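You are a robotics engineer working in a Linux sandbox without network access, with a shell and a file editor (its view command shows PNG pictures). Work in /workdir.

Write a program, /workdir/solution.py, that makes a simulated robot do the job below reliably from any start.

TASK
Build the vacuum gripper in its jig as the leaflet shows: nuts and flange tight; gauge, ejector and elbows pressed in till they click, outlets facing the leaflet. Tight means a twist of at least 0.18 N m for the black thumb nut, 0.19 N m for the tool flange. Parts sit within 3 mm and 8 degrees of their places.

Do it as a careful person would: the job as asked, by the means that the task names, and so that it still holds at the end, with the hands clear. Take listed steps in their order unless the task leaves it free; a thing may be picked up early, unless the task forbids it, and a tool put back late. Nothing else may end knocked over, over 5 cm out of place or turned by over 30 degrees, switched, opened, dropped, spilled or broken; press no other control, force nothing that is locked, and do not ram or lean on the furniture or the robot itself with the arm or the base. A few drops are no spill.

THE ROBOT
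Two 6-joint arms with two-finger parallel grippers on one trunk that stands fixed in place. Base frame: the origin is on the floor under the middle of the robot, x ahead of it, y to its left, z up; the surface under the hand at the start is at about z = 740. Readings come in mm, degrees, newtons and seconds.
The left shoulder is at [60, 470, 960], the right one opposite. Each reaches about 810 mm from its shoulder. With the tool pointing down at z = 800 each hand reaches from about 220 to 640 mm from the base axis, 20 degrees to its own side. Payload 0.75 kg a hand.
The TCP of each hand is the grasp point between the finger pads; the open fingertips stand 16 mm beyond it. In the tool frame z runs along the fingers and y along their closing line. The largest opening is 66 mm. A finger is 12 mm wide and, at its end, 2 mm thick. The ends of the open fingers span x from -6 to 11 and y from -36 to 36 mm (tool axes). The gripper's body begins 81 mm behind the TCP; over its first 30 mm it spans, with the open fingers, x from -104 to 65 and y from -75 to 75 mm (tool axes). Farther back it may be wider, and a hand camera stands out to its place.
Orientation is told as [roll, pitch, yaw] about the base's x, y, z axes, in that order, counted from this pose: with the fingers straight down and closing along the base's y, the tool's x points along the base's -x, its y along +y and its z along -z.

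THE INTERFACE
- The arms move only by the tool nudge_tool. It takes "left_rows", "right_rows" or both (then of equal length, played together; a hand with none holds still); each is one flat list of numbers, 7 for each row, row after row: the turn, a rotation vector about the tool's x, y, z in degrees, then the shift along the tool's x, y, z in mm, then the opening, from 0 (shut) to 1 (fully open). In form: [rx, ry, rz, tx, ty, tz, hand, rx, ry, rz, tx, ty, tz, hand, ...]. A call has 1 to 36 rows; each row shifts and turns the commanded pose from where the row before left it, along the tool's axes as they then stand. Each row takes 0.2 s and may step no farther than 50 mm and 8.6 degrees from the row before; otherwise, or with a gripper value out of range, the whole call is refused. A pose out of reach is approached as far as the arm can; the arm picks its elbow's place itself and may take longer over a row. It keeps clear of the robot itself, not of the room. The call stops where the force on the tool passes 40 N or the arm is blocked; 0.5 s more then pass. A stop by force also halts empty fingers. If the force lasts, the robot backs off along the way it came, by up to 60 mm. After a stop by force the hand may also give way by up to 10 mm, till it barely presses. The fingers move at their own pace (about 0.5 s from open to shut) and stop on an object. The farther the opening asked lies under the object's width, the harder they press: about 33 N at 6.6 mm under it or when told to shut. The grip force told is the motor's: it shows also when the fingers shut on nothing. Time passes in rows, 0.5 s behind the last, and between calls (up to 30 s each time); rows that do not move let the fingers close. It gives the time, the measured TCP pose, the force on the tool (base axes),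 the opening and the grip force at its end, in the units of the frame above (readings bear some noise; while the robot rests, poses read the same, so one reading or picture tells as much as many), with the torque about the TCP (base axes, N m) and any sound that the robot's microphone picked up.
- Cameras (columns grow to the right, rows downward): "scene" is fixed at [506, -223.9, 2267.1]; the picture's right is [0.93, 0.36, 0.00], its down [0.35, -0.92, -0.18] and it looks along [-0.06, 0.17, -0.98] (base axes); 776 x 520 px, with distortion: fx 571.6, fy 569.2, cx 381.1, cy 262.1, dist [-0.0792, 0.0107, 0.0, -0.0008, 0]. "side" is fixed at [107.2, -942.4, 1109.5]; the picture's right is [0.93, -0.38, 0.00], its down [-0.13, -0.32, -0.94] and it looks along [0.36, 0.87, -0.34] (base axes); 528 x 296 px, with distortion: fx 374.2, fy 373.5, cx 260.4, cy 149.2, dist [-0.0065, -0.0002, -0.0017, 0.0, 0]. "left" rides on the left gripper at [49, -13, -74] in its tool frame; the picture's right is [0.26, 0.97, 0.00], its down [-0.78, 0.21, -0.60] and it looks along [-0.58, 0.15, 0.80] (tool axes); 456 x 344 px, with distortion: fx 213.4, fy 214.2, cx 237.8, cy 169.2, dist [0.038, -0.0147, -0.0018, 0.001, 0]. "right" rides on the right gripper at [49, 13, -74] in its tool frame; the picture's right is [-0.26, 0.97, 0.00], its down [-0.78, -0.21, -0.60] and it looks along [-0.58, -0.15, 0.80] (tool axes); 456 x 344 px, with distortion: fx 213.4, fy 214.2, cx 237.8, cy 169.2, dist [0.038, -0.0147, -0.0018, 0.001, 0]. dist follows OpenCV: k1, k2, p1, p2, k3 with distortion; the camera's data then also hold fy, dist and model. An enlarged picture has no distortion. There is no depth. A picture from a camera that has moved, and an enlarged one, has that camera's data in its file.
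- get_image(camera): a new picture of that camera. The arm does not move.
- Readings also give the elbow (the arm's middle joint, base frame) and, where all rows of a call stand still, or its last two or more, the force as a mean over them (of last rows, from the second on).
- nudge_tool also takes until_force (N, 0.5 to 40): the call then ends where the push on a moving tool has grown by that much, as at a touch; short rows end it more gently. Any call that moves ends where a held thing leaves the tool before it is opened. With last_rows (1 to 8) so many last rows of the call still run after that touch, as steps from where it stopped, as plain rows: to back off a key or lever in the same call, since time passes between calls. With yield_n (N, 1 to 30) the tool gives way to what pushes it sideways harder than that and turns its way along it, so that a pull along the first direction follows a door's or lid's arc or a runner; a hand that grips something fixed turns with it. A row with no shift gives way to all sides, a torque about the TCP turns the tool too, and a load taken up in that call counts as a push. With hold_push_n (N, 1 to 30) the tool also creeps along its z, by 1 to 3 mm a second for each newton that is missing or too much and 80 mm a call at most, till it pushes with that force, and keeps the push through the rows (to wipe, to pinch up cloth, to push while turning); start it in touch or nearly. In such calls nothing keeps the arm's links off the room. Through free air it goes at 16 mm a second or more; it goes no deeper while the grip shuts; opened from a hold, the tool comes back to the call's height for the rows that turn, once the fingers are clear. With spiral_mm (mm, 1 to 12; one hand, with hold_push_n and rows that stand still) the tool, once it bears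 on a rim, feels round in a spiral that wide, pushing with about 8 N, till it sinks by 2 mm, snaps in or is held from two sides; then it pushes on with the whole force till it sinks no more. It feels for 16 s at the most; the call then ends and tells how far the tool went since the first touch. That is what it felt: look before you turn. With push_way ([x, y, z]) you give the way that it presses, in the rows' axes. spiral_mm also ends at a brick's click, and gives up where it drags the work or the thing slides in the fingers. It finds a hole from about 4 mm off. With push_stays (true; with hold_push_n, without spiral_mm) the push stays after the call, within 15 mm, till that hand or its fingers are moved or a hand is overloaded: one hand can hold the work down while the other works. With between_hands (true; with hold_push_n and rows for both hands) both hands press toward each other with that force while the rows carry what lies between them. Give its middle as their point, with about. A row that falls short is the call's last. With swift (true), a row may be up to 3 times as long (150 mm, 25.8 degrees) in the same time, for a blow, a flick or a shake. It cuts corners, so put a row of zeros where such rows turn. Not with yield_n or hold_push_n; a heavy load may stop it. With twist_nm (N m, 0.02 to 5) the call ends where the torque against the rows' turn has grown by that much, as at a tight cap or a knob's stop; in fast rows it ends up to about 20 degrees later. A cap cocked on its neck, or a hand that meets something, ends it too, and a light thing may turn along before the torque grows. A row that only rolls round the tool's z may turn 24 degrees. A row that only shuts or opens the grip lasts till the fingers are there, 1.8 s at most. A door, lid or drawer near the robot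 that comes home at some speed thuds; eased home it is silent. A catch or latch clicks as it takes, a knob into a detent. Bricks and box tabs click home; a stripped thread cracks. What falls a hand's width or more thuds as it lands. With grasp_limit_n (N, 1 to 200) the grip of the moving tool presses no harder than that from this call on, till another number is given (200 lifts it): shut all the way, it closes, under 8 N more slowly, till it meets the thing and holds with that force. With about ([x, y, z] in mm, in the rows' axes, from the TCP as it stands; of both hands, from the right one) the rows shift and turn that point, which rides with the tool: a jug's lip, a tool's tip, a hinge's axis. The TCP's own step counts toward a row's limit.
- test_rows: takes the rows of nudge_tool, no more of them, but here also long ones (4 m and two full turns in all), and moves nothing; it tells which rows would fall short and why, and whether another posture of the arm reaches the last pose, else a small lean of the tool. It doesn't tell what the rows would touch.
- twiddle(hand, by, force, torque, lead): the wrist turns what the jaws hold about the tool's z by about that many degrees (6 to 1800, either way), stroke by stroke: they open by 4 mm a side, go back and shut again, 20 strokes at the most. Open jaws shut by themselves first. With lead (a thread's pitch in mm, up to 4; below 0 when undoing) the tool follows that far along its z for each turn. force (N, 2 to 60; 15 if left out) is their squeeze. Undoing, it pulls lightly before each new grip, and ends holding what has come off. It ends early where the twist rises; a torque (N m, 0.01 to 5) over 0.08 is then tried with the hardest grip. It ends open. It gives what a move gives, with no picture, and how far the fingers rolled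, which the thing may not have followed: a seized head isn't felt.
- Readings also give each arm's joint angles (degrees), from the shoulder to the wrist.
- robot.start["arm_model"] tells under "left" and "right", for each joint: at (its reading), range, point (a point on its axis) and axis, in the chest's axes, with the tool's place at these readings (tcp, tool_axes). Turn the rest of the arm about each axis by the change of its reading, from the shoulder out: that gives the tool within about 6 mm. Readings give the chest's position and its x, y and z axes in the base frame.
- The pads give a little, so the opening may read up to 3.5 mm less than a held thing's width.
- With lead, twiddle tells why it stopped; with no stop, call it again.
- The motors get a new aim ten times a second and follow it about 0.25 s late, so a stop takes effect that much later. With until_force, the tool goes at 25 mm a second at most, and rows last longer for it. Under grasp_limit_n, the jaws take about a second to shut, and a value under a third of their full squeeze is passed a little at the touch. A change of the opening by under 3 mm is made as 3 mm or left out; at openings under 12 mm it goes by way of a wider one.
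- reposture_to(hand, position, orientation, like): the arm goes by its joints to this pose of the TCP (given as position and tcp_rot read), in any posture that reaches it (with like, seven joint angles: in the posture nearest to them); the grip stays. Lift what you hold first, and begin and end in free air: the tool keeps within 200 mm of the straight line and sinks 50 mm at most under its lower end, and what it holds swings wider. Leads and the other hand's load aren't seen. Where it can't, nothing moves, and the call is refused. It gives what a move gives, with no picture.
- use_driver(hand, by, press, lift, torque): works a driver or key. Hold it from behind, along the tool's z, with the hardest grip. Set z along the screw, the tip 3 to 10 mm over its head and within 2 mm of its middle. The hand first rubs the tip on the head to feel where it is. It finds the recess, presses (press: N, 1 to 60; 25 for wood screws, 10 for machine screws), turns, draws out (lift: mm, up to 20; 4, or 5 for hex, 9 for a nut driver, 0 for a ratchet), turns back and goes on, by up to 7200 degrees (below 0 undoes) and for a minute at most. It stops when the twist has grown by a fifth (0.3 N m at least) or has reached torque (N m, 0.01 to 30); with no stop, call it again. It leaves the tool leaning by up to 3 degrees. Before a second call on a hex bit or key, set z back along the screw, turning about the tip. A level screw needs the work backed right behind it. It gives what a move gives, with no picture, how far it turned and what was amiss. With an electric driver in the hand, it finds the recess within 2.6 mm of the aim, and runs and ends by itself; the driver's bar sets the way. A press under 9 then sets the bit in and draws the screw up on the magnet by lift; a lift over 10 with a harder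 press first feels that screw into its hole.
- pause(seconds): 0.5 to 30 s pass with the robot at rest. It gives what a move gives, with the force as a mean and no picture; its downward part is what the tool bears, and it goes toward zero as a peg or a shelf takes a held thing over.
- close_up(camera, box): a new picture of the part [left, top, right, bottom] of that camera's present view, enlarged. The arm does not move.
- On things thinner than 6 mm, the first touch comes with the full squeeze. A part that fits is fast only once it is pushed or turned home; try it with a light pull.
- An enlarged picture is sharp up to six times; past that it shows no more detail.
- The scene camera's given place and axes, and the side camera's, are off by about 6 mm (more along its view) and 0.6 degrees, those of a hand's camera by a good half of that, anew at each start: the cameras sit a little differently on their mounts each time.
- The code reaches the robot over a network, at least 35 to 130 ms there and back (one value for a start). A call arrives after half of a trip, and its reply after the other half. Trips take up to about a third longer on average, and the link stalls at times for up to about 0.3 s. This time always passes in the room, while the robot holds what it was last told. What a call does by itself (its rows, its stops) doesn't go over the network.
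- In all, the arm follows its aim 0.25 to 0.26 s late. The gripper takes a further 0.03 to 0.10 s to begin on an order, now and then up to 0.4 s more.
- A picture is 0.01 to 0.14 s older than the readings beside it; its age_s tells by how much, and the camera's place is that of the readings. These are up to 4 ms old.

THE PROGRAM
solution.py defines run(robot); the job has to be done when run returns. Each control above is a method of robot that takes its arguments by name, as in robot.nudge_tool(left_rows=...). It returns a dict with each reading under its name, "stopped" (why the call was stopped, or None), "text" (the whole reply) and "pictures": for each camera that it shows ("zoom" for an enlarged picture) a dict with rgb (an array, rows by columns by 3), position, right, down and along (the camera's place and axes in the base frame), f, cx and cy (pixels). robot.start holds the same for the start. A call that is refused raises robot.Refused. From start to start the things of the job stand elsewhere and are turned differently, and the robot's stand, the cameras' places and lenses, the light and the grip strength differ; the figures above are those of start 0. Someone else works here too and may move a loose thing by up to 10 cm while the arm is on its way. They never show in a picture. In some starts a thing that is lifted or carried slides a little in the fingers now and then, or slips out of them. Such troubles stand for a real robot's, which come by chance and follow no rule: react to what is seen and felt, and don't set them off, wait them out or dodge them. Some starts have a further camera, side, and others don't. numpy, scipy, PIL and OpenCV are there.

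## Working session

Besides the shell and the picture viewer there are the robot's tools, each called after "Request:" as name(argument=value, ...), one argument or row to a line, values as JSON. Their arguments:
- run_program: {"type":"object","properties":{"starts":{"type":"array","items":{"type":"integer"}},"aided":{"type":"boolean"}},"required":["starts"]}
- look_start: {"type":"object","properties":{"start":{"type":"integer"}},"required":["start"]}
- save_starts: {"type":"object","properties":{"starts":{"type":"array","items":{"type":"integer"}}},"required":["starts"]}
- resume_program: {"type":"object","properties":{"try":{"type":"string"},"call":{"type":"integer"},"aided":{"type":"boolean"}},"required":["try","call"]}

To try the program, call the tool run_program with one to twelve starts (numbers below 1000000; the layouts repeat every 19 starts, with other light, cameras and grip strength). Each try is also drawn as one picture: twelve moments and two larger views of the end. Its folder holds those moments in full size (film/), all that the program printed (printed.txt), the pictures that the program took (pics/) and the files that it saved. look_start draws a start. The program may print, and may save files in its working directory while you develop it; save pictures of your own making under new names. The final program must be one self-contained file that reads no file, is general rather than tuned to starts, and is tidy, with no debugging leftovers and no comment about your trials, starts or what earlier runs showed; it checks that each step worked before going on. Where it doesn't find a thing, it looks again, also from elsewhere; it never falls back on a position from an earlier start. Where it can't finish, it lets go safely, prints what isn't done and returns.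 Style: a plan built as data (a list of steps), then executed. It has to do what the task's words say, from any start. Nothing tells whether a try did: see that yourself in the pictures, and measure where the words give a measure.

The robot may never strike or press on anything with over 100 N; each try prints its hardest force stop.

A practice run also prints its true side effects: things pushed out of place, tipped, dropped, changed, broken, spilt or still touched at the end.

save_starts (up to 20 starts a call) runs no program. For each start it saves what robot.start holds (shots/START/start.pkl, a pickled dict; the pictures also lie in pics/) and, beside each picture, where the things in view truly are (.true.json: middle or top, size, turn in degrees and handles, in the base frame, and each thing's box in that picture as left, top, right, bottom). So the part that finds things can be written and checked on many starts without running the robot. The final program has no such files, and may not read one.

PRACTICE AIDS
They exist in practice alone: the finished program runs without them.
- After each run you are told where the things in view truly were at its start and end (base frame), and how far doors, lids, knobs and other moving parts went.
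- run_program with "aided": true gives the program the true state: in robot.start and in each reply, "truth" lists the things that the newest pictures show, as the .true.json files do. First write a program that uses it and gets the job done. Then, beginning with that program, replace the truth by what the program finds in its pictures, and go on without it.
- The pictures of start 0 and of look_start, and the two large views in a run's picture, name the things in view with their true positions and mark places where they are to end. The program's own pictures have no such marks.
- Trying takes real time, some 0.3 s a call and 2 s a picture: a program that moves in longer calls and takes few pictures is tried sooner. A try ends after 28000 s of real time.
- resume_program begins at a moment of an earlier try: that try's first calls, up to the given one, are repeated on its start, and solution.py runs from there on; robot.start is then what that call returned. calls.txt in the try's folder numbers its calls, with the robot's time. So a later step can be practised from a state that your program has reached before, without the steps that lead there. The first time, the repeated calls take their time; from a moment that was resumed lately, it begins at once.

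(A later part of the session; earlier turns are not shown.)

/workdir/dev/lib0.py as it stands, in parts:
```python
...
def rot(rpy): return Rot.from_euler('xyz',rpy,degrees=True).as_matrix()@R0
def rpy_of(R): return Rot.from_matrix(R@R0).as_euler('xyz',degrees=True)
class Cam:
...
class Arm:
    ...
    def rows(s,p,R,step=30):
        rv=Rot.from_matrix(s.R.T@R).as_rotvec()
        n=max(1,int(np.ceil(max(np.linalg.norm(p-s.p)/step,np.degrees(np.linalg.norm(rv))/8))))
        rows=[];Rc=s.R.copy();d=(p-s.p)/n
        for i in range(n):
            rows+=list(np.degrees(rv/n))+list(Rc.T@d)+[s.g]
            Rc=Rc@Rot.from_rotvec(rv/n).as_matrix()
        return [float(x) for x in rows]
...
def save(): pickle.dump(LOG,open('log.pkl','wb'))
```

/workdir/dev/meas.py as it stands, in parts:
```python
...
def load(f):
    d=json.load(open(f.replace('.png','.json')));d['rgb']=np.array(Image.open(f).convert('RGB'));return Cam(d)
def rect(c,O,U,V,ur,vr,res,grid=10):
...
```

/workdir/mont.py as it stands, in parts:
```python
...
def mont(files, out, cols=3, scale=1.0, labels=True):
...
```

View /tmp/m3.png

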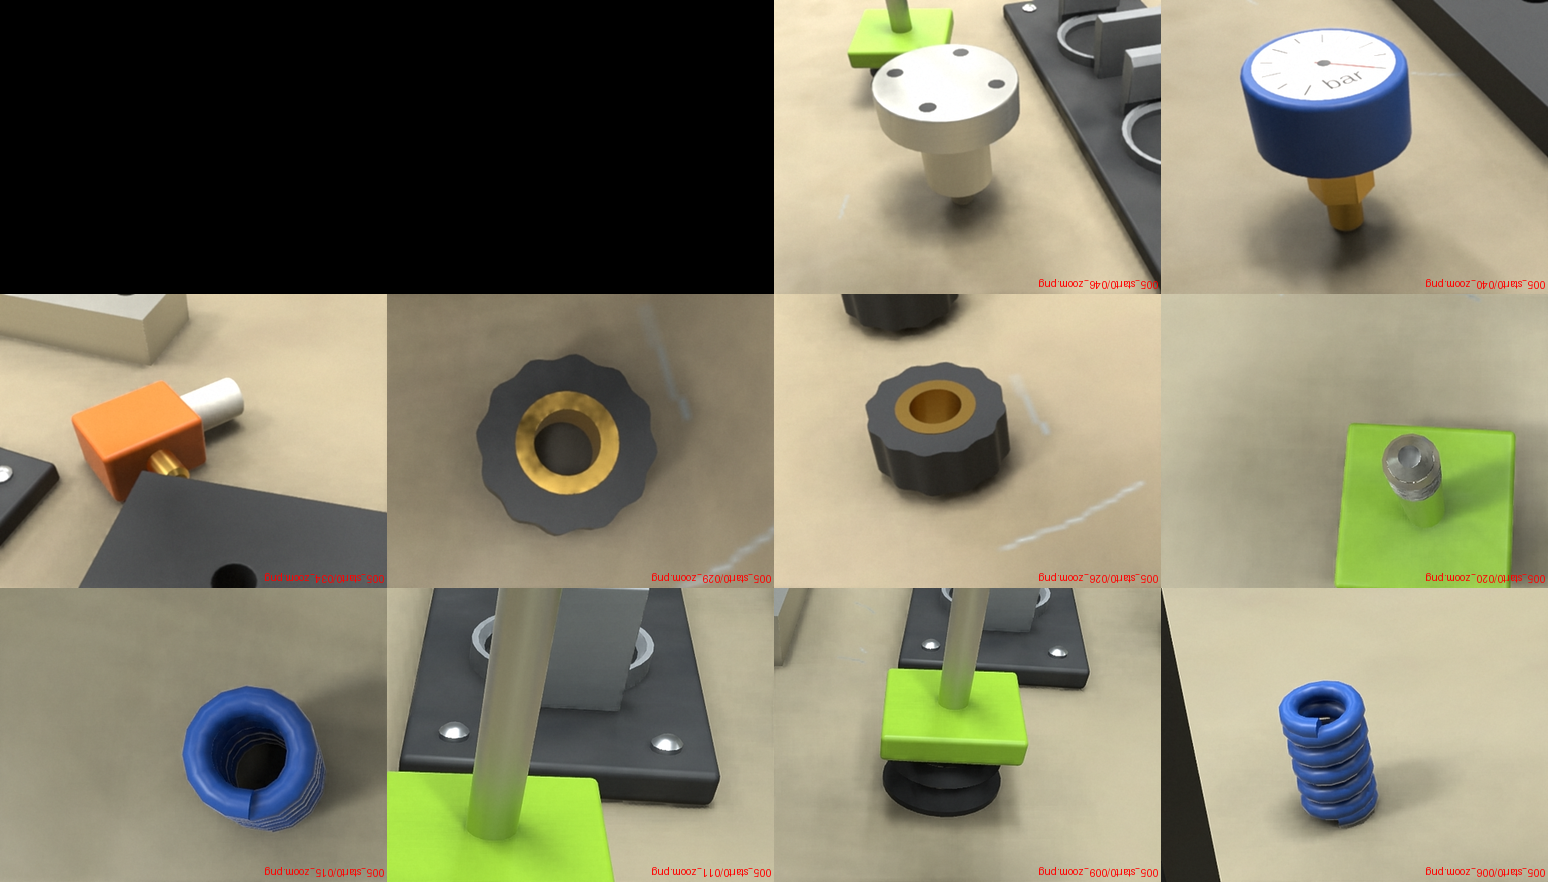

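```bash
cd /workdir; cat > dev/kin0.py <<'EOF'
from lib0 import *
IDX=[0,1,3,4,5,6]
class Kin:
    def __init__(s,m,chest=(0,0,960)):
        s.at=np.radians(np.array(m['at'])[IDX]);s.pt=np.array(m['point'])[IDX]+chest;s.ax=np.array(m['axis'])[IDX]
        s.ax/=np.linalg.norm(s.ax,axis=1)[:,None]
        s.tcp=np.array(m['tcp'])+chest;U,_,V=np.linalg.svd(np.array(m['tool_axes']).T);s.R=U@V
    def fk(s,q,jac=False):
        R=np.eye(3);t=np.zeros(3);A=[];P=[]
        for i in range(6):
            A.append(R@s.ax[i]);P.append(R@s.pt[i]+t)
            Ri=cv2.Rodrigues(s.ax[i]*(q[i]-s.at[i]))[0]
            t=t+R@(s.pt[i]-Ri@s.pt[i]);R=R@Ri
        p=R@s.tcp+t
        if jac:
            A=np.array(A);return p,R@s.R,np.vstack([np.cross(A,p-np.array(P)).T,A.T])
        return p,R@s.R
    def ik(s,p,R,q):
        q=q.copy()
        for i in range(50):
            a,B,J=s.fk(q,True);e=np.r_[p-a,cv2.Rodrigues(R@B.T)[0].ravel()]
            W=np.array([1,1,1,200,200,200.])
            Jw=J*W[:,None];d=np.linalg.solve(Jw.T@Jw+4*np.eye(6),Jw.T@(e*W));q+=np.clip(d,-.2,.2)
            if abs(d).max()<1e-6:break
        return q,np.linalg.norm(e*W)
EOF
python3 - <<'EOF'
import sys; sys.path.insert(0,'/workdir/dev')
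from kin0 import *
np.set_printoptions(precision=2,suppress=True,linewidth=200)
st=pickle.load(open('shots/0/start.pkl','rb'))
L=pickle.load(open('runs/005_start0/log.pkl','rb'))
for h in ('right',):
    k=Kin(st['arm_model'][h]);qp=k.at
    for e in L:
        if e[0]=='go' and e[1]==h:
            r=e[4];q=np.radians(np.array(r[h+'_joint angles'])[IDX])
            p,R,J=k.fk(q,True)
            pr=np.array(r[h+'_position']);Rr=rot(r[h+'_tcp_rot'])
            q2,_=k.ik(pr,Rr,q);qc,res=k.ik(e[2],e[3],q)
            tau=J.T@np.r_[np.array(r[h+'_force'])/1000,r[h+'_moment']]
            if np.linalg.norm(pr-e[2])<20 and res<.5: print(np.round(np.degrees(q)),'fk',p-pr,'sg',''.join('+' if x>0 else '-' for x in q-qp),'lag',np.degrees(qc-q2),'tau',tau)
            qp=q
EOF
```

```text
[ -8. -22. 121.   1.  81.  -8.] fk [-0.15  0.18 -0.07] sg --++-- lag [ 0.85 -0.05 -1.26 -1.05  0.77  0.8 ] tau [-0.08  0.22 -0.83  0.01 -0.84  0.09]
[ 12.  12. 106.   1.  62.  11.] fk [-0.07  0.19  0.21] sg ++---+ lag [ 0.75  0.5  -0.95 -1.02  0.03  1.32] tau [-0.31  0.69  2.65 -0.26  1.53 -0.07]
[ 12.  23. 111.   1.  46.  12.] fk [-0.29 -0.01 -0.31] sg ++++-+ lag [ 0.32  0.87 -0.12 -1.11 -0.17  0.99] tau [ 0.06 -1.35 -1.24 -0.07 -0.25 -0.08]
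[ 9. 56. 50.  5. 98.  9.] fk [ 0.04 -0.12 -0.02] sg -+-++- lag [-0.13  0.21 -0.44 -1.01 -0.03 -0.25] tau [ 0.29  1.19  2.94 -0.02  2.3   0.08]
[ 26.  17. 111.   1.  53.  26.] fk [0.32 0.08 0.31] sg +-+--+ lag [ 0.27 -0.62  0.09 -1.24  0.12  0.92] tau [ 0.24  0.23 -2.46  0.11 -1.57 -0.03]
[ 33.  25. 108.   1.  47.  -7.] fk [0.35 0.18 0.37] sg ++---- lag [-0.12  0.59 -0.88 -0.67  0.13 -0.56] tau [-0.25  1.15  3.04  0.09  1.58  0.15]
[ 27.  12. 108.   1.  61.  26.] fk [-0.48 -0.04 -0.17] sg --+-++ lag [-0.55 -0.56 -0.5  -0.61  0.66  0.25] tau [ 0.16  0.08 -1.21  0.04 -0.92 -0.06]
[ -18.  -21.  144.    2.   57. -108.] fk [ 0.39 -0.45  0.06] sg --++-- lag [ 0.46 -0.57 -0.08 -1.7   0.51  0.98] tau [ 0.11 -0.41 -2.4   0.27 -1.45  0.08]
[ -18.   -1.  152.    3.   29. -109.] fk [ 0.34 -0.14  0.09] sg ++++-- lag [ 0.19  0.05  0.1  -2.78  0.14  1.9 ] tau [-0.22 -0.78 -0.97 -0.   -0.23  0.08]
[  5. -23. 147.   1.  56. -86.] fk [ 0.01  0.08 -0.02] sg +---++ lag [ 0.9  -0.32 -1.64 -1.38  1.46  1.47] tau [-0.11  0.69  1.33 -0.18  0.2  -0.07]
[ 60.  31.  75.   0.  74. -30.] fk [ 0.01 -0.39 -0.24] sg ++--++ lag [ 0.2   0.54 -0.55  0.    0.01  0.1 ] tau [-0.15  0.64  2.73 -0.08  1.88 -0.08]
[ 60.  39.  79.  -0.  61. -30.] fk [-0.2  -0.02 -0.2 ] sg -++--+ lag [ 0.26  0.44  0.69  0.05 -0.41 -0.07] tau [-0.08 -1.6  -1.31 -0.   -0.31 -0.01]
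[ 60.  33.  75.   0.  73. -30.] fk [ 0.14 -0.18 -0.11] sg ---++- lag [ 0.18 -1.18 -0.71  0.04  0.64 -0.03] tau [-0.17  1.86  1.21 -0.07  0.09 -0.03]
[ 36.  28.  86.   0.  66. -30.] fk [0.14 0.1  0.36] sg --++-+ lag [ 0.16 -0.19 -0.38 -0.38  0.37  0.41] tau [-0.3  -0.01 -0.8  -0.1  -0.62  0.04]
[43. 52. 39.  0. 90. 12.] fk [-0.31  0.25 -0.01] sg --++-+ lag [-0.49 -0.55 -1.11  0.03  0.84  0.21] tau [-0.02 -1.47 -4.17  0.   -3.95 -0.06]
[ 36.  30.  76.   0.  75. -43.] fk [-0.37  0.42  0.28] sg --++-- lag [-0.31 -0.92 -0.07 -0.18  0.29 -0.36] tau [-0.12  0.05 -3.07  0.06 -2.39  0.1 ]
[50. 52. 40.  0. 88.  1.] fk [-0.22 -0.04 -0.41] sg +-+--+ lag [-0.46 -2.33  2.07 -0.11 -0.63  0.05] tau [-0.02 -1.91 -4.36 -0.06 -3.86 -0.07]
[45. 30. 76. -3. 68. 43.] fk [-0.11 -0.3  -0.22] sg --+--+ lag [-0.3  -0.83 -0.41 -0.06  0.53  0.22] tau [ 0.25 -0.53 -3.28  0.02 -2.29 -0.08]
[51. 37. 70.  2. 66. 62.] fk [ 0.23 -0.   -0.01] sg +-++-+ lag [ 0.25 -1.01  0.59 -0.07 -0.39  0.85] tau [-0.11 -0.22 -3.13 -0.02 -2.4  -0.06]
[44. 27. 82.  0. 71. 38.] fk [-0.06 -0.28  0.02] sg --+-+- lag [ 0.01 -1.38  1.04 -0.43  0.15  0.27] tau [-0.28 -0.3  -2.91  0.07 -2.13  0.13]
[39. 32. 78.  9. 63. 57.] fk [0.09 0.23 0.35] sg -+-+-+ lag [-0.04  0.22 -0.25 -0.16 -0.49  1.02] tau [ 0.54  0.86  3.02 -0.09  2.04 -0.1 ]
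[ 41.  50.  35.   0.  95. -23.] fk [ 0.02 -0.01  0.35] sg ++--+- lag [ 0.12 -0.04  0.49 -0.15 -0.62  0.04] tau [-0.04  2.14  3.72  0.02  3.22  0.07]
[ 43.  56.  29.   0.  96. -53.] fk [ 0.03 -0.   -0.7 ] sg +-+--- lag [-0.22 -1.01 -0.48 -0.17  0.61 -1.15] tau [-0.05 -1.71 -3.95  0.07 -4.22  0.06]
[50. 45. 52.  4. 73. 41.] fk [ 0.01  0.25 -0.05] sg +-++-+ lag [-0.25 -1.29 -0.09  0.13  0.37 -0.13] tau [-0.68 -1.08 -3.98 -0.15 -3.33 -0.08]
[  30.   39.   60.    1.   81. -109.] fk [ 0.15  0.06 -0.02] sg --++-- lag [-0.11  0.32 -3.26 -0.93  2.83 -1.29] tau [ 0.29 -0.67 -3.86  0.14 -3.12  0.05]
[  45.   63.   15.  -20.  105. -107.] fk [ 0.2  -0.39  0.2 ] sg -+-+++ lag [ -6.53  -5.81   9.2   19.81  -6.19 114.74] tau [-0.49  0.28  0.7  -0.17  1.01 -0.11]
[29. 15. 92. -0. 73. -2.] fk [ 0.17 -0.34  0.37] sg ---+-+ lag [-0.12  0.62 -0.65  0.31  0.14  0.59] tau [ 0.23 -0.37 -3.06 -0.01 -1.95 -0.1 ]
[56. 33. 70. -9. 66. 89.] fk [-0.03  0.49  0.23] sg ++---+ lag [-0.02  1.68 -2.2   0.82  0.67 -0.38] tau [ 0.14  0.65  2.94  0.22  2.08 -0.06]
[53. 54. 36. -1. 89. -6.] fk [ 0.21 -0.13 -0.09] sg -+-++- lag [-0.18  2.73 -4.48  0.66  2.13 -0.63] tau [0.18 2.66 4.3  0.17 3.53 0.07]
[31. 33. 71. 10. 78. 24.] fk [-0.2   0.47  0.04] sg --++-+ lag [-0.25 -0.39 -1.33 -0.42  1.05  0.11] tau [-0.54 -0.19 -3.21 -0.11 -2.51 -0.09]
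[ 36. -11. 115.   1.  76.   6.] fk [ 0.03 -0.22 -0.04] sg +-+--- lag [-0.35  0.48 -1.04 -0.77  1.04 -1.07] tau [-0.23 -0.42 -2.43  0.07 -1.42  0.13]
[ -4. -22. 125.   1.  77.  -3.] fk [-0.02 -0.05  0.3 ] sg --+++- lag [ 1.02  0.14 -1.49 -1.11  0.99  0.77] tau [ 0.06  0.05 -0.98  0.11 -0.81  0.07]
```

```bash
cd /workdir; python3 - <<'EOF'
import sys; sys.path.insert(0,'/workdir/dev')
from meas import *
d='runs/004_start0/pics/'
# vertical planes seen from the side camera
c=load(d+'014_zoom.png')
a=rect(c,[0,-142,0],[1,0,0],[0,0,1],(370,480),(730,790),.2)
b=rect(c,[0,-109,0],[1,0,0],[0,0,1],(370,480),(730,790),.2)
def prof(f,P,ur,vr,res=.2):
    c=load(f);v=np.array(P,float)-c.p;U=np.array([v[1],-v[0],0]);U/=np.linalg.norm(U)
    return rect(c,[P[0],P[1],0],U,[0,0,1],ur,vr,res)
g=prof(d+'016_zoom.png',[261,-397,760],(-55,55),(725,795))
f=prof(d+'018_zoom.png',[323,95,760],(-55,55),(725,795))
Image.fromarray(np.vstack([np.hstack([a,b]),np.hstack([g,f])])).save('/tmp/m.png')
EOF
```

```text
(no output)
```

View /tmp/m.png

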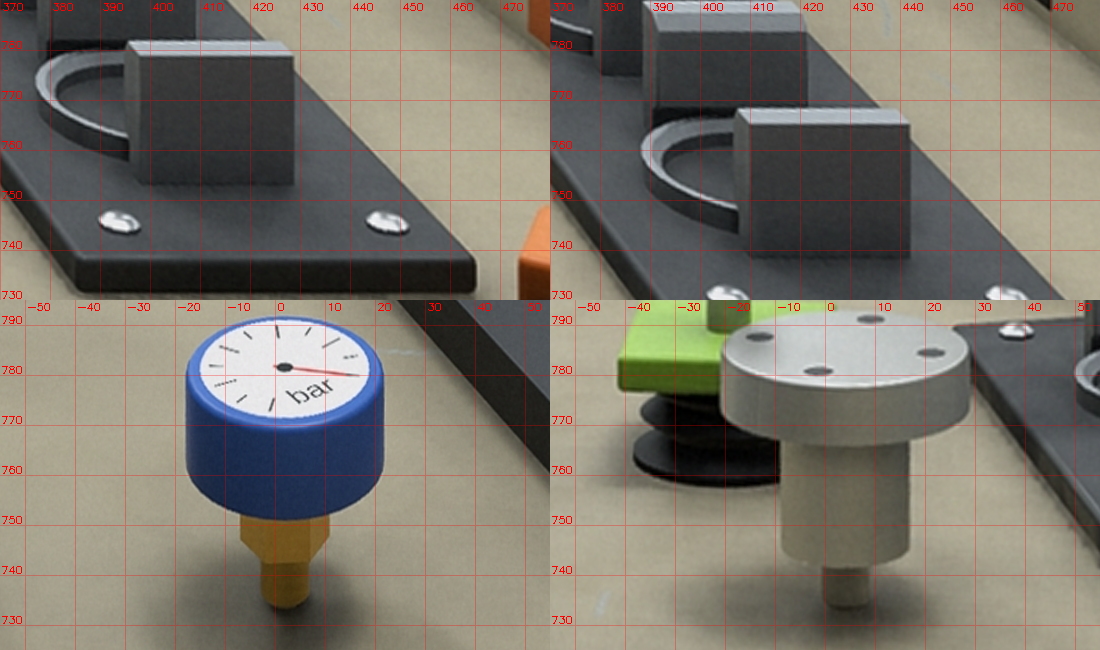

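```bash
cd /workdir
cat > dev/edge0.py <<'EOF'
from meas import *
from scipy.optimize import least_squares
def seg(a,b,inward,pol,step=4):
    a,b=np.array(a,float),np.array(b,float);n=max(2,int(np.linalg.norm(b-a)/step));t=(np.arange(n)+.5)/n
    return np.c_[a+t[:,None]*(b-a),np.tile((b-a)/np.linalg.norm(b-a),(n,1)),np.tile(np.array(inward,float),(n,1)),np.full(n,pol)]
def circ(c,r,pol,n=16,a0=0,a1=2*np.pi):
    a=a0+(np.arange(n)+.5)/n*(a1-a0);d=np.c_[np.cos(a),np.sin(a),0*a]
    return np.c_[np.array(c)+r*d,np.c_[-d[:,1],d[:,0],0*a],-d,np.full(n,pol)]
def rectE(x0,x1,y0,y1,z,pol,step=4):
    return np.vstack([seg([x0,y0,z],[x1,y0,z],[0,1,0],pol,step),seg([x0,y1,z],[x1,y1,z],[0,-1,0],pol,step),seg([x0,y0,z],[x0,y1,z],[1,0,0],pol,step),seg([x1,y0,z],[x1,y1,z],[-1,0,0],pol,step)])
def xf(E,R,t): return np.c_[E[:,:3]@R.T+t,E[:,3:6]@R.T,E[:,6:9]@R.T,E[:,9:]]
def Rz(a): return Rot.from_euler('z',a,degrees=True).as_matrix()
def hit_box(P,C,lo,hi):
    d=C-P
    with np.errstate(all='ignore'):
        t0=(lo-P)/d;t1=(hi-P)/d
    a=np.minimum(t0,t1).max(1);b=np.maximum(t0,t1).min(1)
    return (b>np.maximum(a,0))&(a<1)
def bar_edges():
    return np.vstack([circ([u,0,20],5.55 if abs(u) in(45,135) else 5.15,-1,12) for u in (-177,-135,-90,-45,0,45,90,135,177)]+[rectE(-195,195,-20,20,20,1,8)])
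def jig_edges(C,g=(34,25.0,31.5,16,14,25.2)):
    zt,w0,w1,wl,zr,ro=g
    E=[];B=[]
    for u in (-135,-45,45,135):
        for s in (-1,1):
            a,b=sorted((u+s*w0,u+s*w1))
            E+=[seg([a,-wl,zt],[b,-wl,zt],[0,1,0],1,2),seg([a,wl,zt],[b,wl,zt],[0,-1,0],1,2),seg([u+s*w1,-wl,zt],[u+s*w1,wl,zt],[-s,0,0],1,4)]
            a,b=sorted((u+s*22.5,u+s*31.3));B.append((np.array([a,-15.8,0]),np.array([b,15.8,33.5])))
            E+=[circ([u,0,zr],ro,1,8,s*np.pi/2-.8,s*np.pi/2+.8)]
    E=np.vstack(E);vis=np.ones(len(E),bool)
    for lo,hi in B: vis&=~hit_box(E[:,:3],C,lo,hi)
    return E,vis
def prep(c):
    g=cv2.cvtColor(c.rgb,cv2.COLOR_RGB2GRAY).astype(np.float32);c.g=cv2.GaussianBlur(g,(0,0),.6)
def proj(c,P):
    Q=(P-c.p)@c.R;z=np.maximum(Q[:,2],1);x=Q[:,0]/z;y=Q[:,1]/z;r=x*x+y*y;k=c.dist
    r=np.minimum(r,2.5)
    f=1+k[0]*r+k[1]*r*r
    return np.c_[c.K[0,0]*(x*f+2*k[2]*x*y+k[3]*(r+2*x*x))+c.K[0,2],c.K[1,1]*(y*f+k[2]*(r+2*y*y)+2*k[3]*x*y)+c.K[1,2]]
def normals(c,E):
    uv=proj(c,E[:,:3]);t=proj(c,E[:,:3]+.1*E[:,3:6])-uv;i=proj(c,E[:,:3]+.1*E[:,6:9])-uv
    n=np.c_[-t[:,1],t[:,0]];n/=np.linalg.norm(n,axis=1)[:,None]+1e-9
    return uv,n*np.sign((n*i).sum(1))[:,None]*E[:,9:10]
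def inview(c,uv,m=3):
    h,w=c.g.shape;ok=(uv[:,0]>m)&(uv[:,0]<w-m)&(uv[:,1]>m)&(uv[:,1]<h-m)
    if getattr(c,'mask',None) is not None:
        ok&=~c.mask[np.clip(uv[:,1].astype(int),0,h-1),np.clip(uv[:,0].astype(int),0,w-1)]
    return ok
def match(c,E,L):
    uv,n=normals(c,E);s=np.arange(-L-1,L+1.01,.5)
    X=(uv[:,None]+s[None,:,None]*n[:,None]).astype(np.float32)
    pr=cv2.remap(c.g,X[...,0],X[...,1],cv2.INTER_LINEAR,borderMode=cv2.BORDER_REPLICATE)
    g=pr[:,2:]-pr[:,:-2];s=s[1:-1]
    pk=(g[:,1:-1]>=g[:,2:])&(g[:,1:-1]>g[:,:-2])
    sc=np.where(pk,np.minimum(g[:,1:-1],30)*np.exp(-(s[1:-1]/L)**2),0);k=sc.argmax(1)+1;i=np.arange(len(k))
    a,b,d=g[i,k-1],g[i,k],g[i,k+1];off=s[k]+.5*np.clip(.5*(a-d)/(a-2*b+d-1e-6),-1,1)
    ok=inview(c,uv)&(b>5)&(sc.max(1)>0)
    return uv+off[:,None]*n,n,ok
def coarse(c,E,L):
    uv,n=normals(c,E);g=cv2.GaussianBlur(c.g,(0,0),1.5);gx=cv2.Sobel(g,-1,1,0)/8;gy=cv2.Sobel(g,-1,0,1)/8
    m=np.hypot(gx,gy)+6;gx/=m;gy/=m
    if getattr(c,'mask',None) is not None: gx[c.mask]=0;gy[c.mask]=0
    best=(-1,None);h,w=g.shape;ok=(uv[:,0]>-L)&(uv[:,0]<w+L)&(uv[:,1]>-L)&(uv[:,1]<h+L);uv=uv[ok];n=n[ok]
    gx=np.pad(gx,2*L+2);gy=np.pad(gy,2*L+2);S=np.zeros((2*L+1,2*L+1))
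    for (u,v),(a,b) in zip(np.round(uv).astype(int)+L+2,n): S+=a*gx[v:v+2*L+1,u:u+2*L+1]+b*gy[v:v+2*L+1,u:u+2*L+1]
    j,i=np.unravel_index(S.argmax(),S.shape);return S.max(),np.array([i-L,j-L])
import copy
def moved(c,x):
    d=copy.copy(c);d.p=c.p+x[:3];d.R=Rot.from_rotvec(x[3:]/200).as_matrix()@c.R;return d
def fitcam(c,fn,Ls=(8,6,4,3,2,2)):
    for L in Ls:
        E=fn(c);t,n,ok=match(c,E,L);E,t,n=E[ok],t[ok],n[ok]
        r=least_squares(lambda x:np.r_[((proj(moved(c,x),E[:,:3])-t)*n).sum(1),x*.01],np.zeros(6),loss='cauchy',f_scale=L/5)
        c=moved(c,r.x)
    res=r.fun[:-6];return c,(abs(res)<.7).sum(),np.median(abs(res)),inview(c,proj(c,fn(c)[:,:3])).sum()
def draw(c,E,k=2):
    im=cv2.resize(c.rgb,None,fx=k,fy=k,interpolation=cv2.INTER_CUBIC)
    for u,v in proj(c,E[:,:3]):
        if abs(u)+abs(v)<5000: cv2.circle(im,(int(round((u+.5)*k-.5)),int(round((v+.5)*k-.5))),1,(255,0,0),-1)
    return im
EOF
cat > dev/cal1.py <<'EOF'
from edge0 import *
from kin0 import *
np.set_printoptions(precision=2,suppress=True,linewidth=200)
L=pickle.load(open('/workdir/runs/005_start0/log.pkl','rb'))
pics=[e for e in L if e[0]=='pic'][9:]
masks={}
for h in ('left','right'):
    g=np.array([cv2.cvtColor(e[2]['rgb'],cv2.COLOR_RGB2GRAY) for e in pics if e[1]==h])
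    masks[h]=cv2.dilate((np.percentile(g,90,axis=0)<85).astype(np.uint8),np.ones((7,7)))>0
bar=(Rz(-87.26),np.array([542,51,740.]));jig=(Rz(90.05),np.array([419.9,52,740.]))
def fn(c):
    E,v=jig_edges((c.p-jig[1])@jig[0]);return np.vstack([xf(bar_edges(),*bar),xf(E[v],*jig)])
out=[];ims=[]
for e in pics:
    c0=Cam(e[2]);prep(c0);c0.mask=masks[e[1]];best=None
    cand=[]
    for a in (-4,-2,0,2,4):
        c=moved(c0,np.r_[0,0,0,c0.R[:,2]*np.radians(a)*200]);s,d=coarse(c,fn(c),25);cand.append((s,c,d))
    for s,c,d in sorted(cand,key=lambda x:-x[0])[:2]:
        c=moved(c,np.r_[0,0,0,c.R@np.array([d[1],-d[0],0])/c.K[0,0]*200*.9])
        r=fitcam(c,fn)
        if best is None or r[1]>best[1]:best=r
    c,n,med,tot=best
    Rr=rot(e[3][e[1]+'_tcp_rot']);pr=np.array(e[3][e[1]+'_position'])
    dR=c.R@c0.R.T;pt=c.p+dR@(pr-c0.p)
    print(e[1],pr,np.round(rpy_of(Rr)),n,tot,round(med,2),'dtcp',pt-pr,'rot',Rot.from_matrix(dR).as_rotvec(degrees=True),'tool',Rot.from_matrix(dR).as_rotvec(degrees=True)@Rr)
    out.append((e,c,n,tot));ims.append(draw(c,fn(c),1))
pickle.dump(out,open('/tmp/cal1.pkl','wb'))
sys.path.insert(0,'/workdir');from mont import mont
mont(ims[::10],'/tmp/m.png',3)
EOF
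cd dev; time python3 cal1.py
```

```text
right [ 436.4 -196.9  877.5] [ 0.  0. 66.] 219 297 0.44 dtcp [3.38 2.19 1.36] rot [-0.24  1.85 -1.45] tool [-1.59  0.97  1.46]
right [485.7 -93.9 908.7] [ 2.  6. 91.] 260 370 0.48 dtcp [ 2.03  2.28 -3.52] rot [ 0.11  1.44 -1.  ] tool [-1.53 -0.18  0.85]
right [481.4 -87.2 906.1] [ 2.  5. 93.] 278 373 0.35 dtcp [ 1.4   2.16 -3.1 ] rot [ 0.1   1.24 -1.01] tool [-1.32 -0.19  0.88]
right [480.8 -84.7 906.1] [ 2.  5. 93.] 258 373 0.45 dtcp [ 1.51  2.03 -3.08] rot [ 0.12  1.39 -0.97] tool [-1.46 -0.22  0.84]
right [467.7 -47.5 907.9] [-0. -0. -0.] 122 161 0.52 dtcp [ 0.52 -2.62 -4.24] rot [-0.48  0.3  -1.38] tool [0.49 0.3  1.38]
right [467.7 -47.  907.9] [ 0.  0. -0.] 98 163 0.6 dtcp [ 1.72 -0.93 -2.96] rot [-0.86  0.8  -1.52] tool [0.86 0.8  1.52]
right [ 453.  -181.1  907.9] [ 1.  0. 79.] 292 379 0.39 dtcp [ 2.44  4.01 -2.12] rot [ 0.05  1.16 -1.36] tool [-1.16  0.16  1.36]
right [ 470.  -111.3  907.6] [ 7. 11. 57.] 191 249 0.41 dtcp [ 2.6   1.63 -3.85] rot [-0.31  1.27 -0.96] tool [-1.06  0.85  0.88]
right [426.2 -33.2 884.5] [ 0.  1. 49.] 155 268 0.56 dtcp [ 3.58  2.26 -1.08] rot [-0.62  1.23 -1.48] tool [-0.55  1.27  1.47]
right [ 429.3 -116.6  912.2] [ 2. -7.  2.] 95 131 0.42 dtcp [ 2.9   1.51 -1.89] rot [-0.94  1.06 -1.75] tool [1.08 1.03 1.68]
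right [451.4 -15.  893.3] [-1. -3. 72.] 227 302 0.36 dtcp [ 2.7   1.19 -1.35] rot [-0.13  1.17 -1.06] tool [-1.02  0.51  1.1 ]
right [395.6 -51.1 876.2] [  6.  -2. -12.] 127 197 0.35 dtcp [ 2.08 -0.45 -4.17] rot [-0.82  0.49 -1.58] tool [0.95 0.13 1.58]
right [ 400.3 -145.   902.9] [0. 0. 5.] 80 129 0.39 dtcp [ 2.14  2.72 -0.64] rot [-1.33  0.86 -1.9 ] tool [1.23 0.97 1.91]
right [ 444.7 -124.4  885.8] [ 10.   3. -21.] 100 124 0.36 dtcp [ 2.07 -0.03 -2.75] rot [-0.66  1.54 -1.81] tool [1.08 0.84 2.05]
right [488.4 -97.9 929.9] [ 0.  0. 64.] 185 266 0.33 dtcp [10.95  0.43 -2.36] rot [ 0.21  3.48 -1.05] tool [-3.21  1.36  1.05]
right [490.6 -90.4 927.7] [ 2.  2. 61.] 228 265 0.32 dtcp [ 5.16  0.67 -2.55] rot [-0.09  1.94 -1.06] tool [-1.68  0.99  1.03]
right [479.3 -72.9 906.6] [ 1.  0. 96.] 244 359 0.47 dtcp [ 3.09  3.31 -2.82] rot [ 0.16  1.74 -1.11] tool [-1.72 -0.36  1.09]
right [426.  -11.1 902.9] [10. -5.  8.] 185 248 0.32 dtcp [ 2.8  -1.76 -3.45] rot [ 0.06  0.77 -0.94] tool [-0.08  0.59  1.06]
right [ 514.8 -198.4  909.3] [ -0.  -1. 140.] 155 216 0.31 dtcp [-0.55  3.75 -4.43] rot [ 0.78  1.76 -1.09] tool [-0.53 -1.84  1.1 ]
right [ 514.6 -110.9  921.1] [  8.  18. 151.] 173 259 0.42 dtcp [-2.04  2.06 -6.97] rot [ 0.8   1.41 -1.09] tool [-0.31 -1.75  0.8 ]
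right [ 432.9 -268.   947.5] [  6.  18. 142.] 98 122 0.22 dtcp [ 2.24  3.56 -3.52] rot [ 0.48  1.83 -1.55] tool [-1.18 -1.86  1.05]
right [389.3 -38.  920.7] [ 10.  -9. -31.] 159 208 0.35 dtcp [ 1.17 -1.16 -5.28] rot [-0.88  0.5  -1.91] tool [ 1.31 -0.34  1.69]
right [409.5  -8.1 885. ] [-1. -0. 59.] 216 311 0.49 dtcp [ 3.68  2.72 -0.73] rot [-0.6   1.04 -1.46] tool [-0.58  1.06  1.45]
right [417.1  -1.8 886. ] [-2.  1. 62.] 229 312 0.44 dtcp [ 2.91  2.41 -1.46] rot [-0.56  0.91 -1.32] tool [-0.57  0.97  1.28]
right [417.   -0.9 886.5] [-2.  1. 62.] 232 311 0.42 dtcp [ 2.73  2.14 -1.46] rot [-0.53  0.84 -1.32] tool [-0.51  0.92  1.27]
right [416.4  -0.7 886.3] [-2.  1. 60.] 186 311 0.55 dtcp [ 3.02  2.29 -1.34] rot [-0.64  0.99 -1.34] tool [-0.57  1.1   1.29]
right [416.2  -0.8 886. ] [-2.  1. 60.] 225 311 0.4 dtcp [ 2.66  1.81 -1.78] rot [-0.51  0.83 -1.31] tool [-0.5   0.9   1.27]
right [416.2  -0.7 886. ] [-2.  1. 60.] 230 310 0.39 dtcp [ 2.64  1.98 -1.76] rot [-0.51  0.77 -1.33] tool [-0.44  0.88  1.28]
right [415.7   0.1 886.7] [-2.  1. 60.] 244 308 0.35 dtcp [ 2.46  1.36 -2.05] rot [-0.4   0.65 -1.27] tool [-0.38  0.72  1.24]
right [ 470.1 -183.1  911.5] [8. 5. 6.] 63 83 0.41 dtcp [ 7.44 -0.81  1.32] rot [-0.46  3.41 -1.35] tool [-0.01  3.22  1.81]
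left [468.3  59.7 934.1] [  -0.    0. -131.] 183 211 0.32 dtcp [ -2.71 -11.81  -8.56] rot [ 3.1  -4.27 -1.37] tool [-1.19  5.14  1.35]
left [482.9 103.  911.4] [  -6.    8. -113.] 213 263 0.39 dtcp [-0.11 -8.89 -7.71] rot [ 3.05 -4.14 -1.45] tool [-2.76  4.53  0.65]
left [444.3  99.2 918. ] [  0.   1. -61.] 250 290 0.23 dtcp [ 8.06 -3.19 -9.49] rot [ 3.27 -4.74 -3.02] tool [-5.8   0.55  2.89]
left [454.9  68.5 923.3] [ -2.   6. -36.] 257 299 0.28 dtcp [  4.73   2.84 -10.8 ] rot [ 3.27 -4.29 -1.49] tool [-5.3  -1.53  0.98]
left [455.5  67.5 922. ] [ -2.   6. -36.] 253 299 0.26 dtcp [  5.04   2.58 -10.37] rot [ 3.24 -4.2  -1.49] tool [-5.22 -1.42  1.  ]
left [455.8  67.3 922.1] [ -2.   6. -36.] 256 298 0.24 dtcp [  4.74   2.89 -10.56] rot [ 3.25 -4.22 -1.49] tool [-5.23 -1.5   1.  ]
left [454.   64.2 921.9] [ -1.   6. -32.] 247 304 0.24 dtcp [  4.86   3.58 -10.38] rot [ 3.31 -4.09 -1.5 ] tool [-5.09 -1.71  1.03]
left [453.5  63.4 921.8] [ -1.   6. -30.] 257 305 0.25 dtcp [  4.7    3.62 -10.47] rot [ 3.34 -4.16 -1.49] tool [-5.11 -1.87  1.02]
left [485.2  93.6 869.8] [  -1.    0. -109.] 172 234 0.3 dtcp [  2.75 -10.07  -7.76] rot [ 3.3  -4.44 -2.83] tool [-3.14  4.62  2.7 ]
left [489.3  67.2 889.2] [-4.  3. -9.] 135 147 0.18 dtcp [ 7.18  3.58 -8.86] rot [ 4.16 -2.27 -1.55] tool [-4.55 -1.5   1.39]
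left [433.8 140.6 881.2] [ -1.   1. -76.] 269 346 0.29 dtcp [ 8.   -7.23 -9.15] rot [ 3.34 -4.52 -3.74] tool [-5.24  2.22  3.63]
left [457.  213.3 910.1] [-10.   8. -10.] 157 205 0.34 dtcp [  3.49   6.02 -12.82] rot [ 4.22 -3.53 -3.81] tool [-5.27 -2.15  3.52]
left [472.   71.3 916.3] [ -6.   1. -72.] 214 251 0.27 dtcp [  4.06  -4.58 -11.79] rot [ 3.02 -4.7  -1.45] tool [-5.41  1.58  1.24]
left [459.6 144.6 909.7] [  -1.   22. -137.] 200 264 0.38 dtcp [  2.59 -12.8   -5.13] rot [ 2.72 -3.99 -3.62] tool [-2.02  4.85  2.97]
left [448.7  29.  902.2] [ 0. -0. 18.] 211 249 0.25 dtcp [ 1.67  9.07 -6.84] rot [ 3.53 -2.87 -1.48] tool [-2.44 -3.84  1.47]
left [461.   46.  884.1] [-7. 13. 66.] 213 240 0.25 dtcp [ -4.69   5.79 -11.07] rot [ 3.31 -2.12 -3.73] tool [-0.28 -3.39  4.21]
left [420.3  30.1 918.9] [ 0.  0. 26.] 253 272 0.2 dtcp [ 2.52  8.56 -6.73] rot [ 3.36 -3.09 -2.32] tool [-1.68 -4.24  2.32]
left [440.1  23.8 923.2] [  3.  -0. -59.] 220 235 0.26 dtcp [ 5.68 -0.44 -8.5 ] rot [ 2.6  -4.75 -1.47] tool [-5.41 -0.27  1.47]
left [520.  177.5 891.4] [  -1.   -0. -112.] 262 341 0.24 dtcp [  2.6  -10.47  -6.33] rot [ 3.78 -3.87 -3.07] tool [-2.13  5.02  3.  ]
left [484.   87.3 910.7] [ 7. -2. 14.] 173 185 0.16 dtcp [ 2.67  6.72 -4.23] rot [ 4.15 -2.52 -1.18] tool [-3.38 -3.57  0.9 ]
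left [431.5 230.5 913.5] [ -0.   0. -60.] 285 336 0.3 dtcp [ 8.78 -3.22 -8.11] rot [ 3.99 -3.98 -3.88] tool [-5.45  1.52  3.84]
left [472.6 183.4 919.4] [-10.  15. -34.] 198 227 0.27 dtcp [  5.57   2.36 -11.14] rot [ 4.32 -3.26 -2.9 ] tool [-5.97 -0.03  1.45]
left [427.8  99.3 886.5] [ 1.  0. 48.] 165 187 0.21 dtcp [ 0.19  8.8  -6.3 ] rot [ 3.37 -2.49 -3.72] tool [-0.44 -4.19  3.68]
left [470.7  95.1 882.3] [ -9.   4. -66.] 196 256 0.31 dtcp [  5.61  -4.79 -12.08] rot [ 3.57 -4.55 -2.37] tool [-5.79  1.66  1.7 ]
left [470.6  71.3 888.4] [ -8.   5. -51.] 184 234 0.25 dtcp [  6.64   0.44 -11.64] rot [ 2.89 -3.79 -1.95] tool [-4.91  0.05  1.56]
left [517.1 164.2 913. ] [-1. 25. 54.] 99 205 0.3 dtcp [ 14.94 -41.08 -12.13] rot [ 4.69  6.01 -3.47] tool [-8.37 -0.22  0.  ]
left [456.7 190.8 907.2] [  0.  -0. -28.] 169 196 0.26 dtcp [ 8.2   2.49 -7.77] rot [ 4.02 -3.9  -3.83] tool [-5.37 -1.57  3.84]
left [481.1  76.3 906. ] [ 1.  6. 22.] 189 214 0.2 dtcp [ 2.37  7.23 -8.18] rot [ 4.04 -1.96 -1.54] tool [-3.18 -3.32  1.18]
left [411.5  81.4 891.8] [ -0.   1. -57.] 256 313 0.23 dtcp [ 9.85 -2.99 -9.44] rot [ 3.05 -4.76 -3.49] tool [-5.7   0.01  3.41]
left [424.6  31.6 907.7] [  3.   5. -56.] 240 278 0.22 dtcp [ 6.58  0.34 -8.6 ] rot [ 2.69 -4.55 -1.69] tool [-5.4  -0.41  1.2 ]
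real	0m20.448s
user	0m18.147s
sys	0m0.590s
```

View /tmp/m.png

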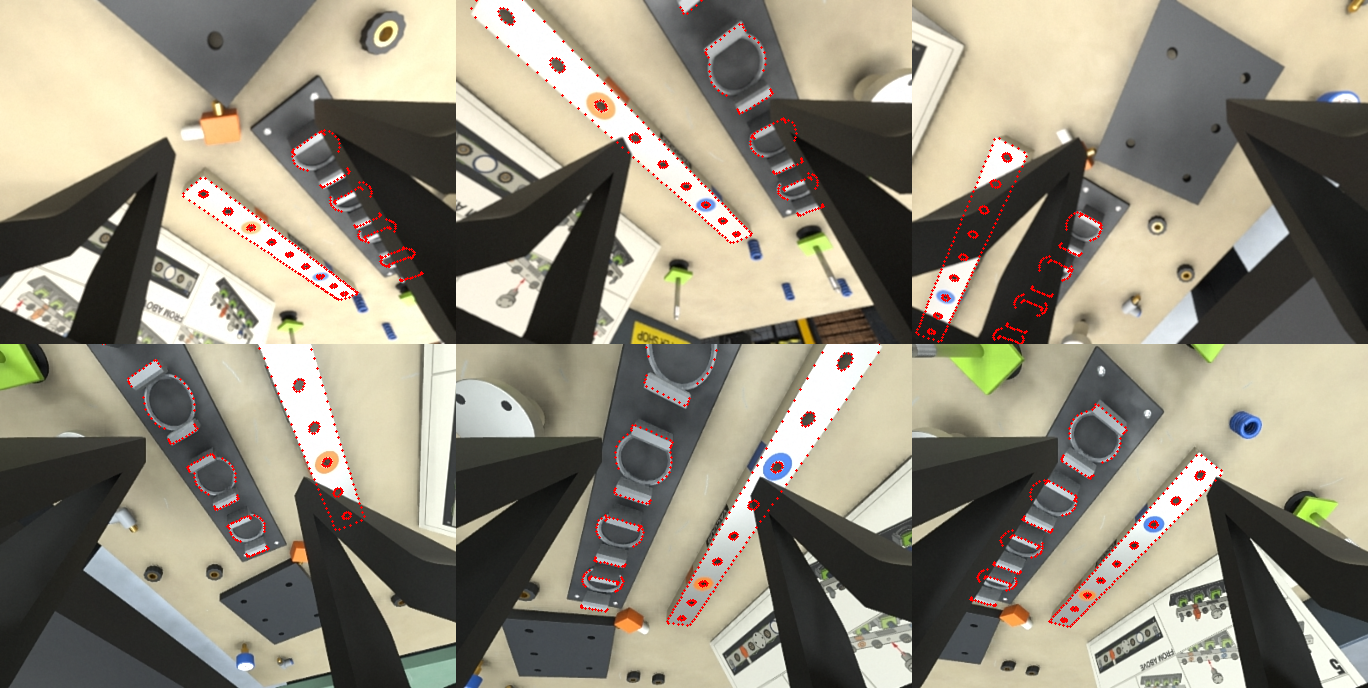

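```bash
cd /workdir/dev; cat > cal2.py <<'EOF'
from edge0 import *
from kin0 import *
from scipy.sparse import lil_matrix
np.set_printoptions(precision=2,suppress=True,linewidth=200)
out=pickle.load(open('/tmp/cal1.pkl','rb'))
out=[o for o in out if o[2]>.55*o[3]]
cams=[o[1] for o in out]
G=np.array([34,25.0,31.5,16,14,25.2, 419.9,52,90.05, 0,0,0])
nb=len(bar_edges());nh=9*12
def model(G,c):
    bar=(Rz(-87.26),np.array([542,51,740.]));jig=(Rz(G[8]),np.array([G[6],G[7],740.]))
    E,v=jig_edges((c.p-jig[1])@jig[0],G[:6]);return np.vstack([xf(bar_edges(),*bar),xf(E,*jig)]),np.r_[np.ones(nb,bool),v]
for it in range(4):
    H=np.zeros((12,12));b=np.zeros(12);S=[];allr=[]
    for c in cams:
        E,v=model(G,c);t,n,ok=match(c,E,2);ok&=v
        def f(G,x):
            E=model(G,c)[0];bias=np.r_[np.full(nh,G[9]),np.full(nb-nh,G[10]),np.full(len(E)-nb,G[11])]
            return (((proj(moved(c,x),E[:,:3])-t)*n).sum(1)-bias)[ok]
        r=f(G,np.zeros(6));Jg=np.array([(f(G+1e-3*e,np.zeros(6))-r)/1e-3 for e in np.eye(12)]).T;Jx=np.array([(f(G,1e-3*e)-r)/1e-3 for e in np.eye(6)]).T
        w=1/(1+(r/.5)**2);A=np.linalg.inv((Jx.T*w)@Jx);B=(Jx.T*w)@Jg
        H+=(Jg.T*w)@Jg-B.T@A@B;b+=(Jg.T*w)@r-B.T@A@(Jx.T*w)@r;S.append((A,B,(Jx.T*w)@r));allr.append(np.median(abs(r)))
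    d=-np.linalg.solve(H,b);G+=d
    cams=[moved(c,-A@(g+B@d)) for c,(A,B,g) in zip(cams,S)]
    print(G,np.mean(allr))
pickle.dump([(o[0],c,s[0]) for o,c,s in zip(out,cams,S)],open('/tmp/cal2.pkl','wb'))
EOF
sed -i 's/n=max(2,int(np.linalg.norm(b-a)\/step))/n=max(2,int(np.linalg.norm(b-a)\/step)) if step>0 else -step/; s/\[0,1,0\],1,2),seg(\[a,wl,zt\],\[b,wl,zt\],\[0,-1,0\],1,2)/[0,1,0],1,-3),seg([a,wl,zt],[b,wl,zt],[0,-1,0],1,-3)/; s/\[-s,0,0\],1,4)/[-s,0,0],1,-8)/; s/range(4):/range(12):/' edge0.py cal2.py; time python3 cal2.py | tail -4
cat > cal3.py <<'EOF'
from edge0 import *
from kin0 import *
np.set_printoptions(precision=2,suppress=True,linewidth=200)
D=pickle.load(open('/tmp/cal2.pkl','rb'));st=pickle.load(open('/workdir/shots/0/start.pkl','rb'))
L=pickle.load(open('/workdir/runs/005_start0/log.pkl','rb'))
for h in ('left','right'):
    k=Kin(st['arm_model'][h]);rows=[]
    qs=[np.radians(np.array(e[4][h+'_joint angles'])[IDX]) for e in L if e[0]=='go' and e[1]==h];ts=[e[4]['t'] for e in L if e[0]=='go' and e[1]==h]
    for e,c,A in D:
        if e[1]!=h: continue
        c0=Cam(e[2]);q=np.radians(np.array(e[3][h+'_joint angles'])[IDX]);pr=np.array(e[3][h+'_position']);Rr=rot(e[3][h+'_tcp_rot'])
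        q,_=k.ik(pr,Rr,q);i=ts.index(e[3]['t'])
        rows.append((q,Rr.T@(c0.p-pr),Rr.T@c0.R,c,np.linalg.cholesky(np.linalg.inv(A*.09+np.eye(6)*.04)).T,qs[i]-qs[i-1]))
    mp=np.mean([r[1] for r in rows],0);mR=Rot.from_matrix([r[2] for r in rows]).mean().as_matrix();print(h,mp,np.std([r[1] for r in rows],0))
    # per-view joint deviations with shared camera mount
    def pose(q,x):
        p,R=k.fk(q);return p+R@(mp+x[:3]),R@Rot.from_rotvec(np.radians(x[3:6])).as_matrix()@mR
    def res(x,raw=False):
        o=[]
        for i,(q,_,_,c,W,dq) in enumerate(rows):
            p,R=pose(q+np.radians(x[6:12]+np.r_[0,0,0,0,0,x[15+i]]),x);e=np.r_[p+x[12:15]-c.p,Rot.from_matrix(R@c.R.T).as_rotvec()*200]
            o.append(e*[1,1,1,.286,.286,.286] if raw else W@e)
        return np.array(o) if raw else np.r_[np.ravel(o),x[:15]*.1,x[15:]]
    r=least_squares(res,np.zeros(15+len(rows)),loss='soft_l1');x=r.x
    print('mount',x[:6],'offs',x[6:12],'base',x[12:15])
    for i,e in enumerate(res(x,True)): print(np.round(np.degrees(rows[i][0])),np.round(np.degrees(rows[i][5])),round(x[15+i],2),e)
EOF
python3 cal3.py
```

```text
[  34.92 2529.74   31.6    15.73   13.6    25.17  420.33   50.52   89.92    0.29    0.13    0.29] 0.33788001967245396
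[     35.18 -579453.88      31.55      15.27      13.6       25.12     420.37      50.29      89.9        0.35       0.15       0.39] 0.17553077983580698Traceback (most recent call last):
  File "/workdir/dev/cal2.py", line 23, in <module>
    d=-np.linalg.solve(H,b);G+=d
       ~~~~~~~~~~~~~~~^^^^^
    r = gufunc(a, b, signature=signature)
    raise LinAlgError("Singular matrix")
numpy.linalg.LinAlgError: Singular matrix

real	0m13.133s
user	0m12.173s
sys	0m0.185s
Traceback (most recent call last):
  File "/workdir/dev/cal3.py", line 4, in <module>
    D=pickle.load(open('/tmp/cal2.pkl','rb'));st=pickle.load(open('/workdir/shots/0/start.pkl','rb'))
                  ~~~~^^^^^^^^^^^^^^^^^^^^^^
FileNotFoundError: [Errno 2] No such file or directory: '/tmp/cal2.pkl'
```

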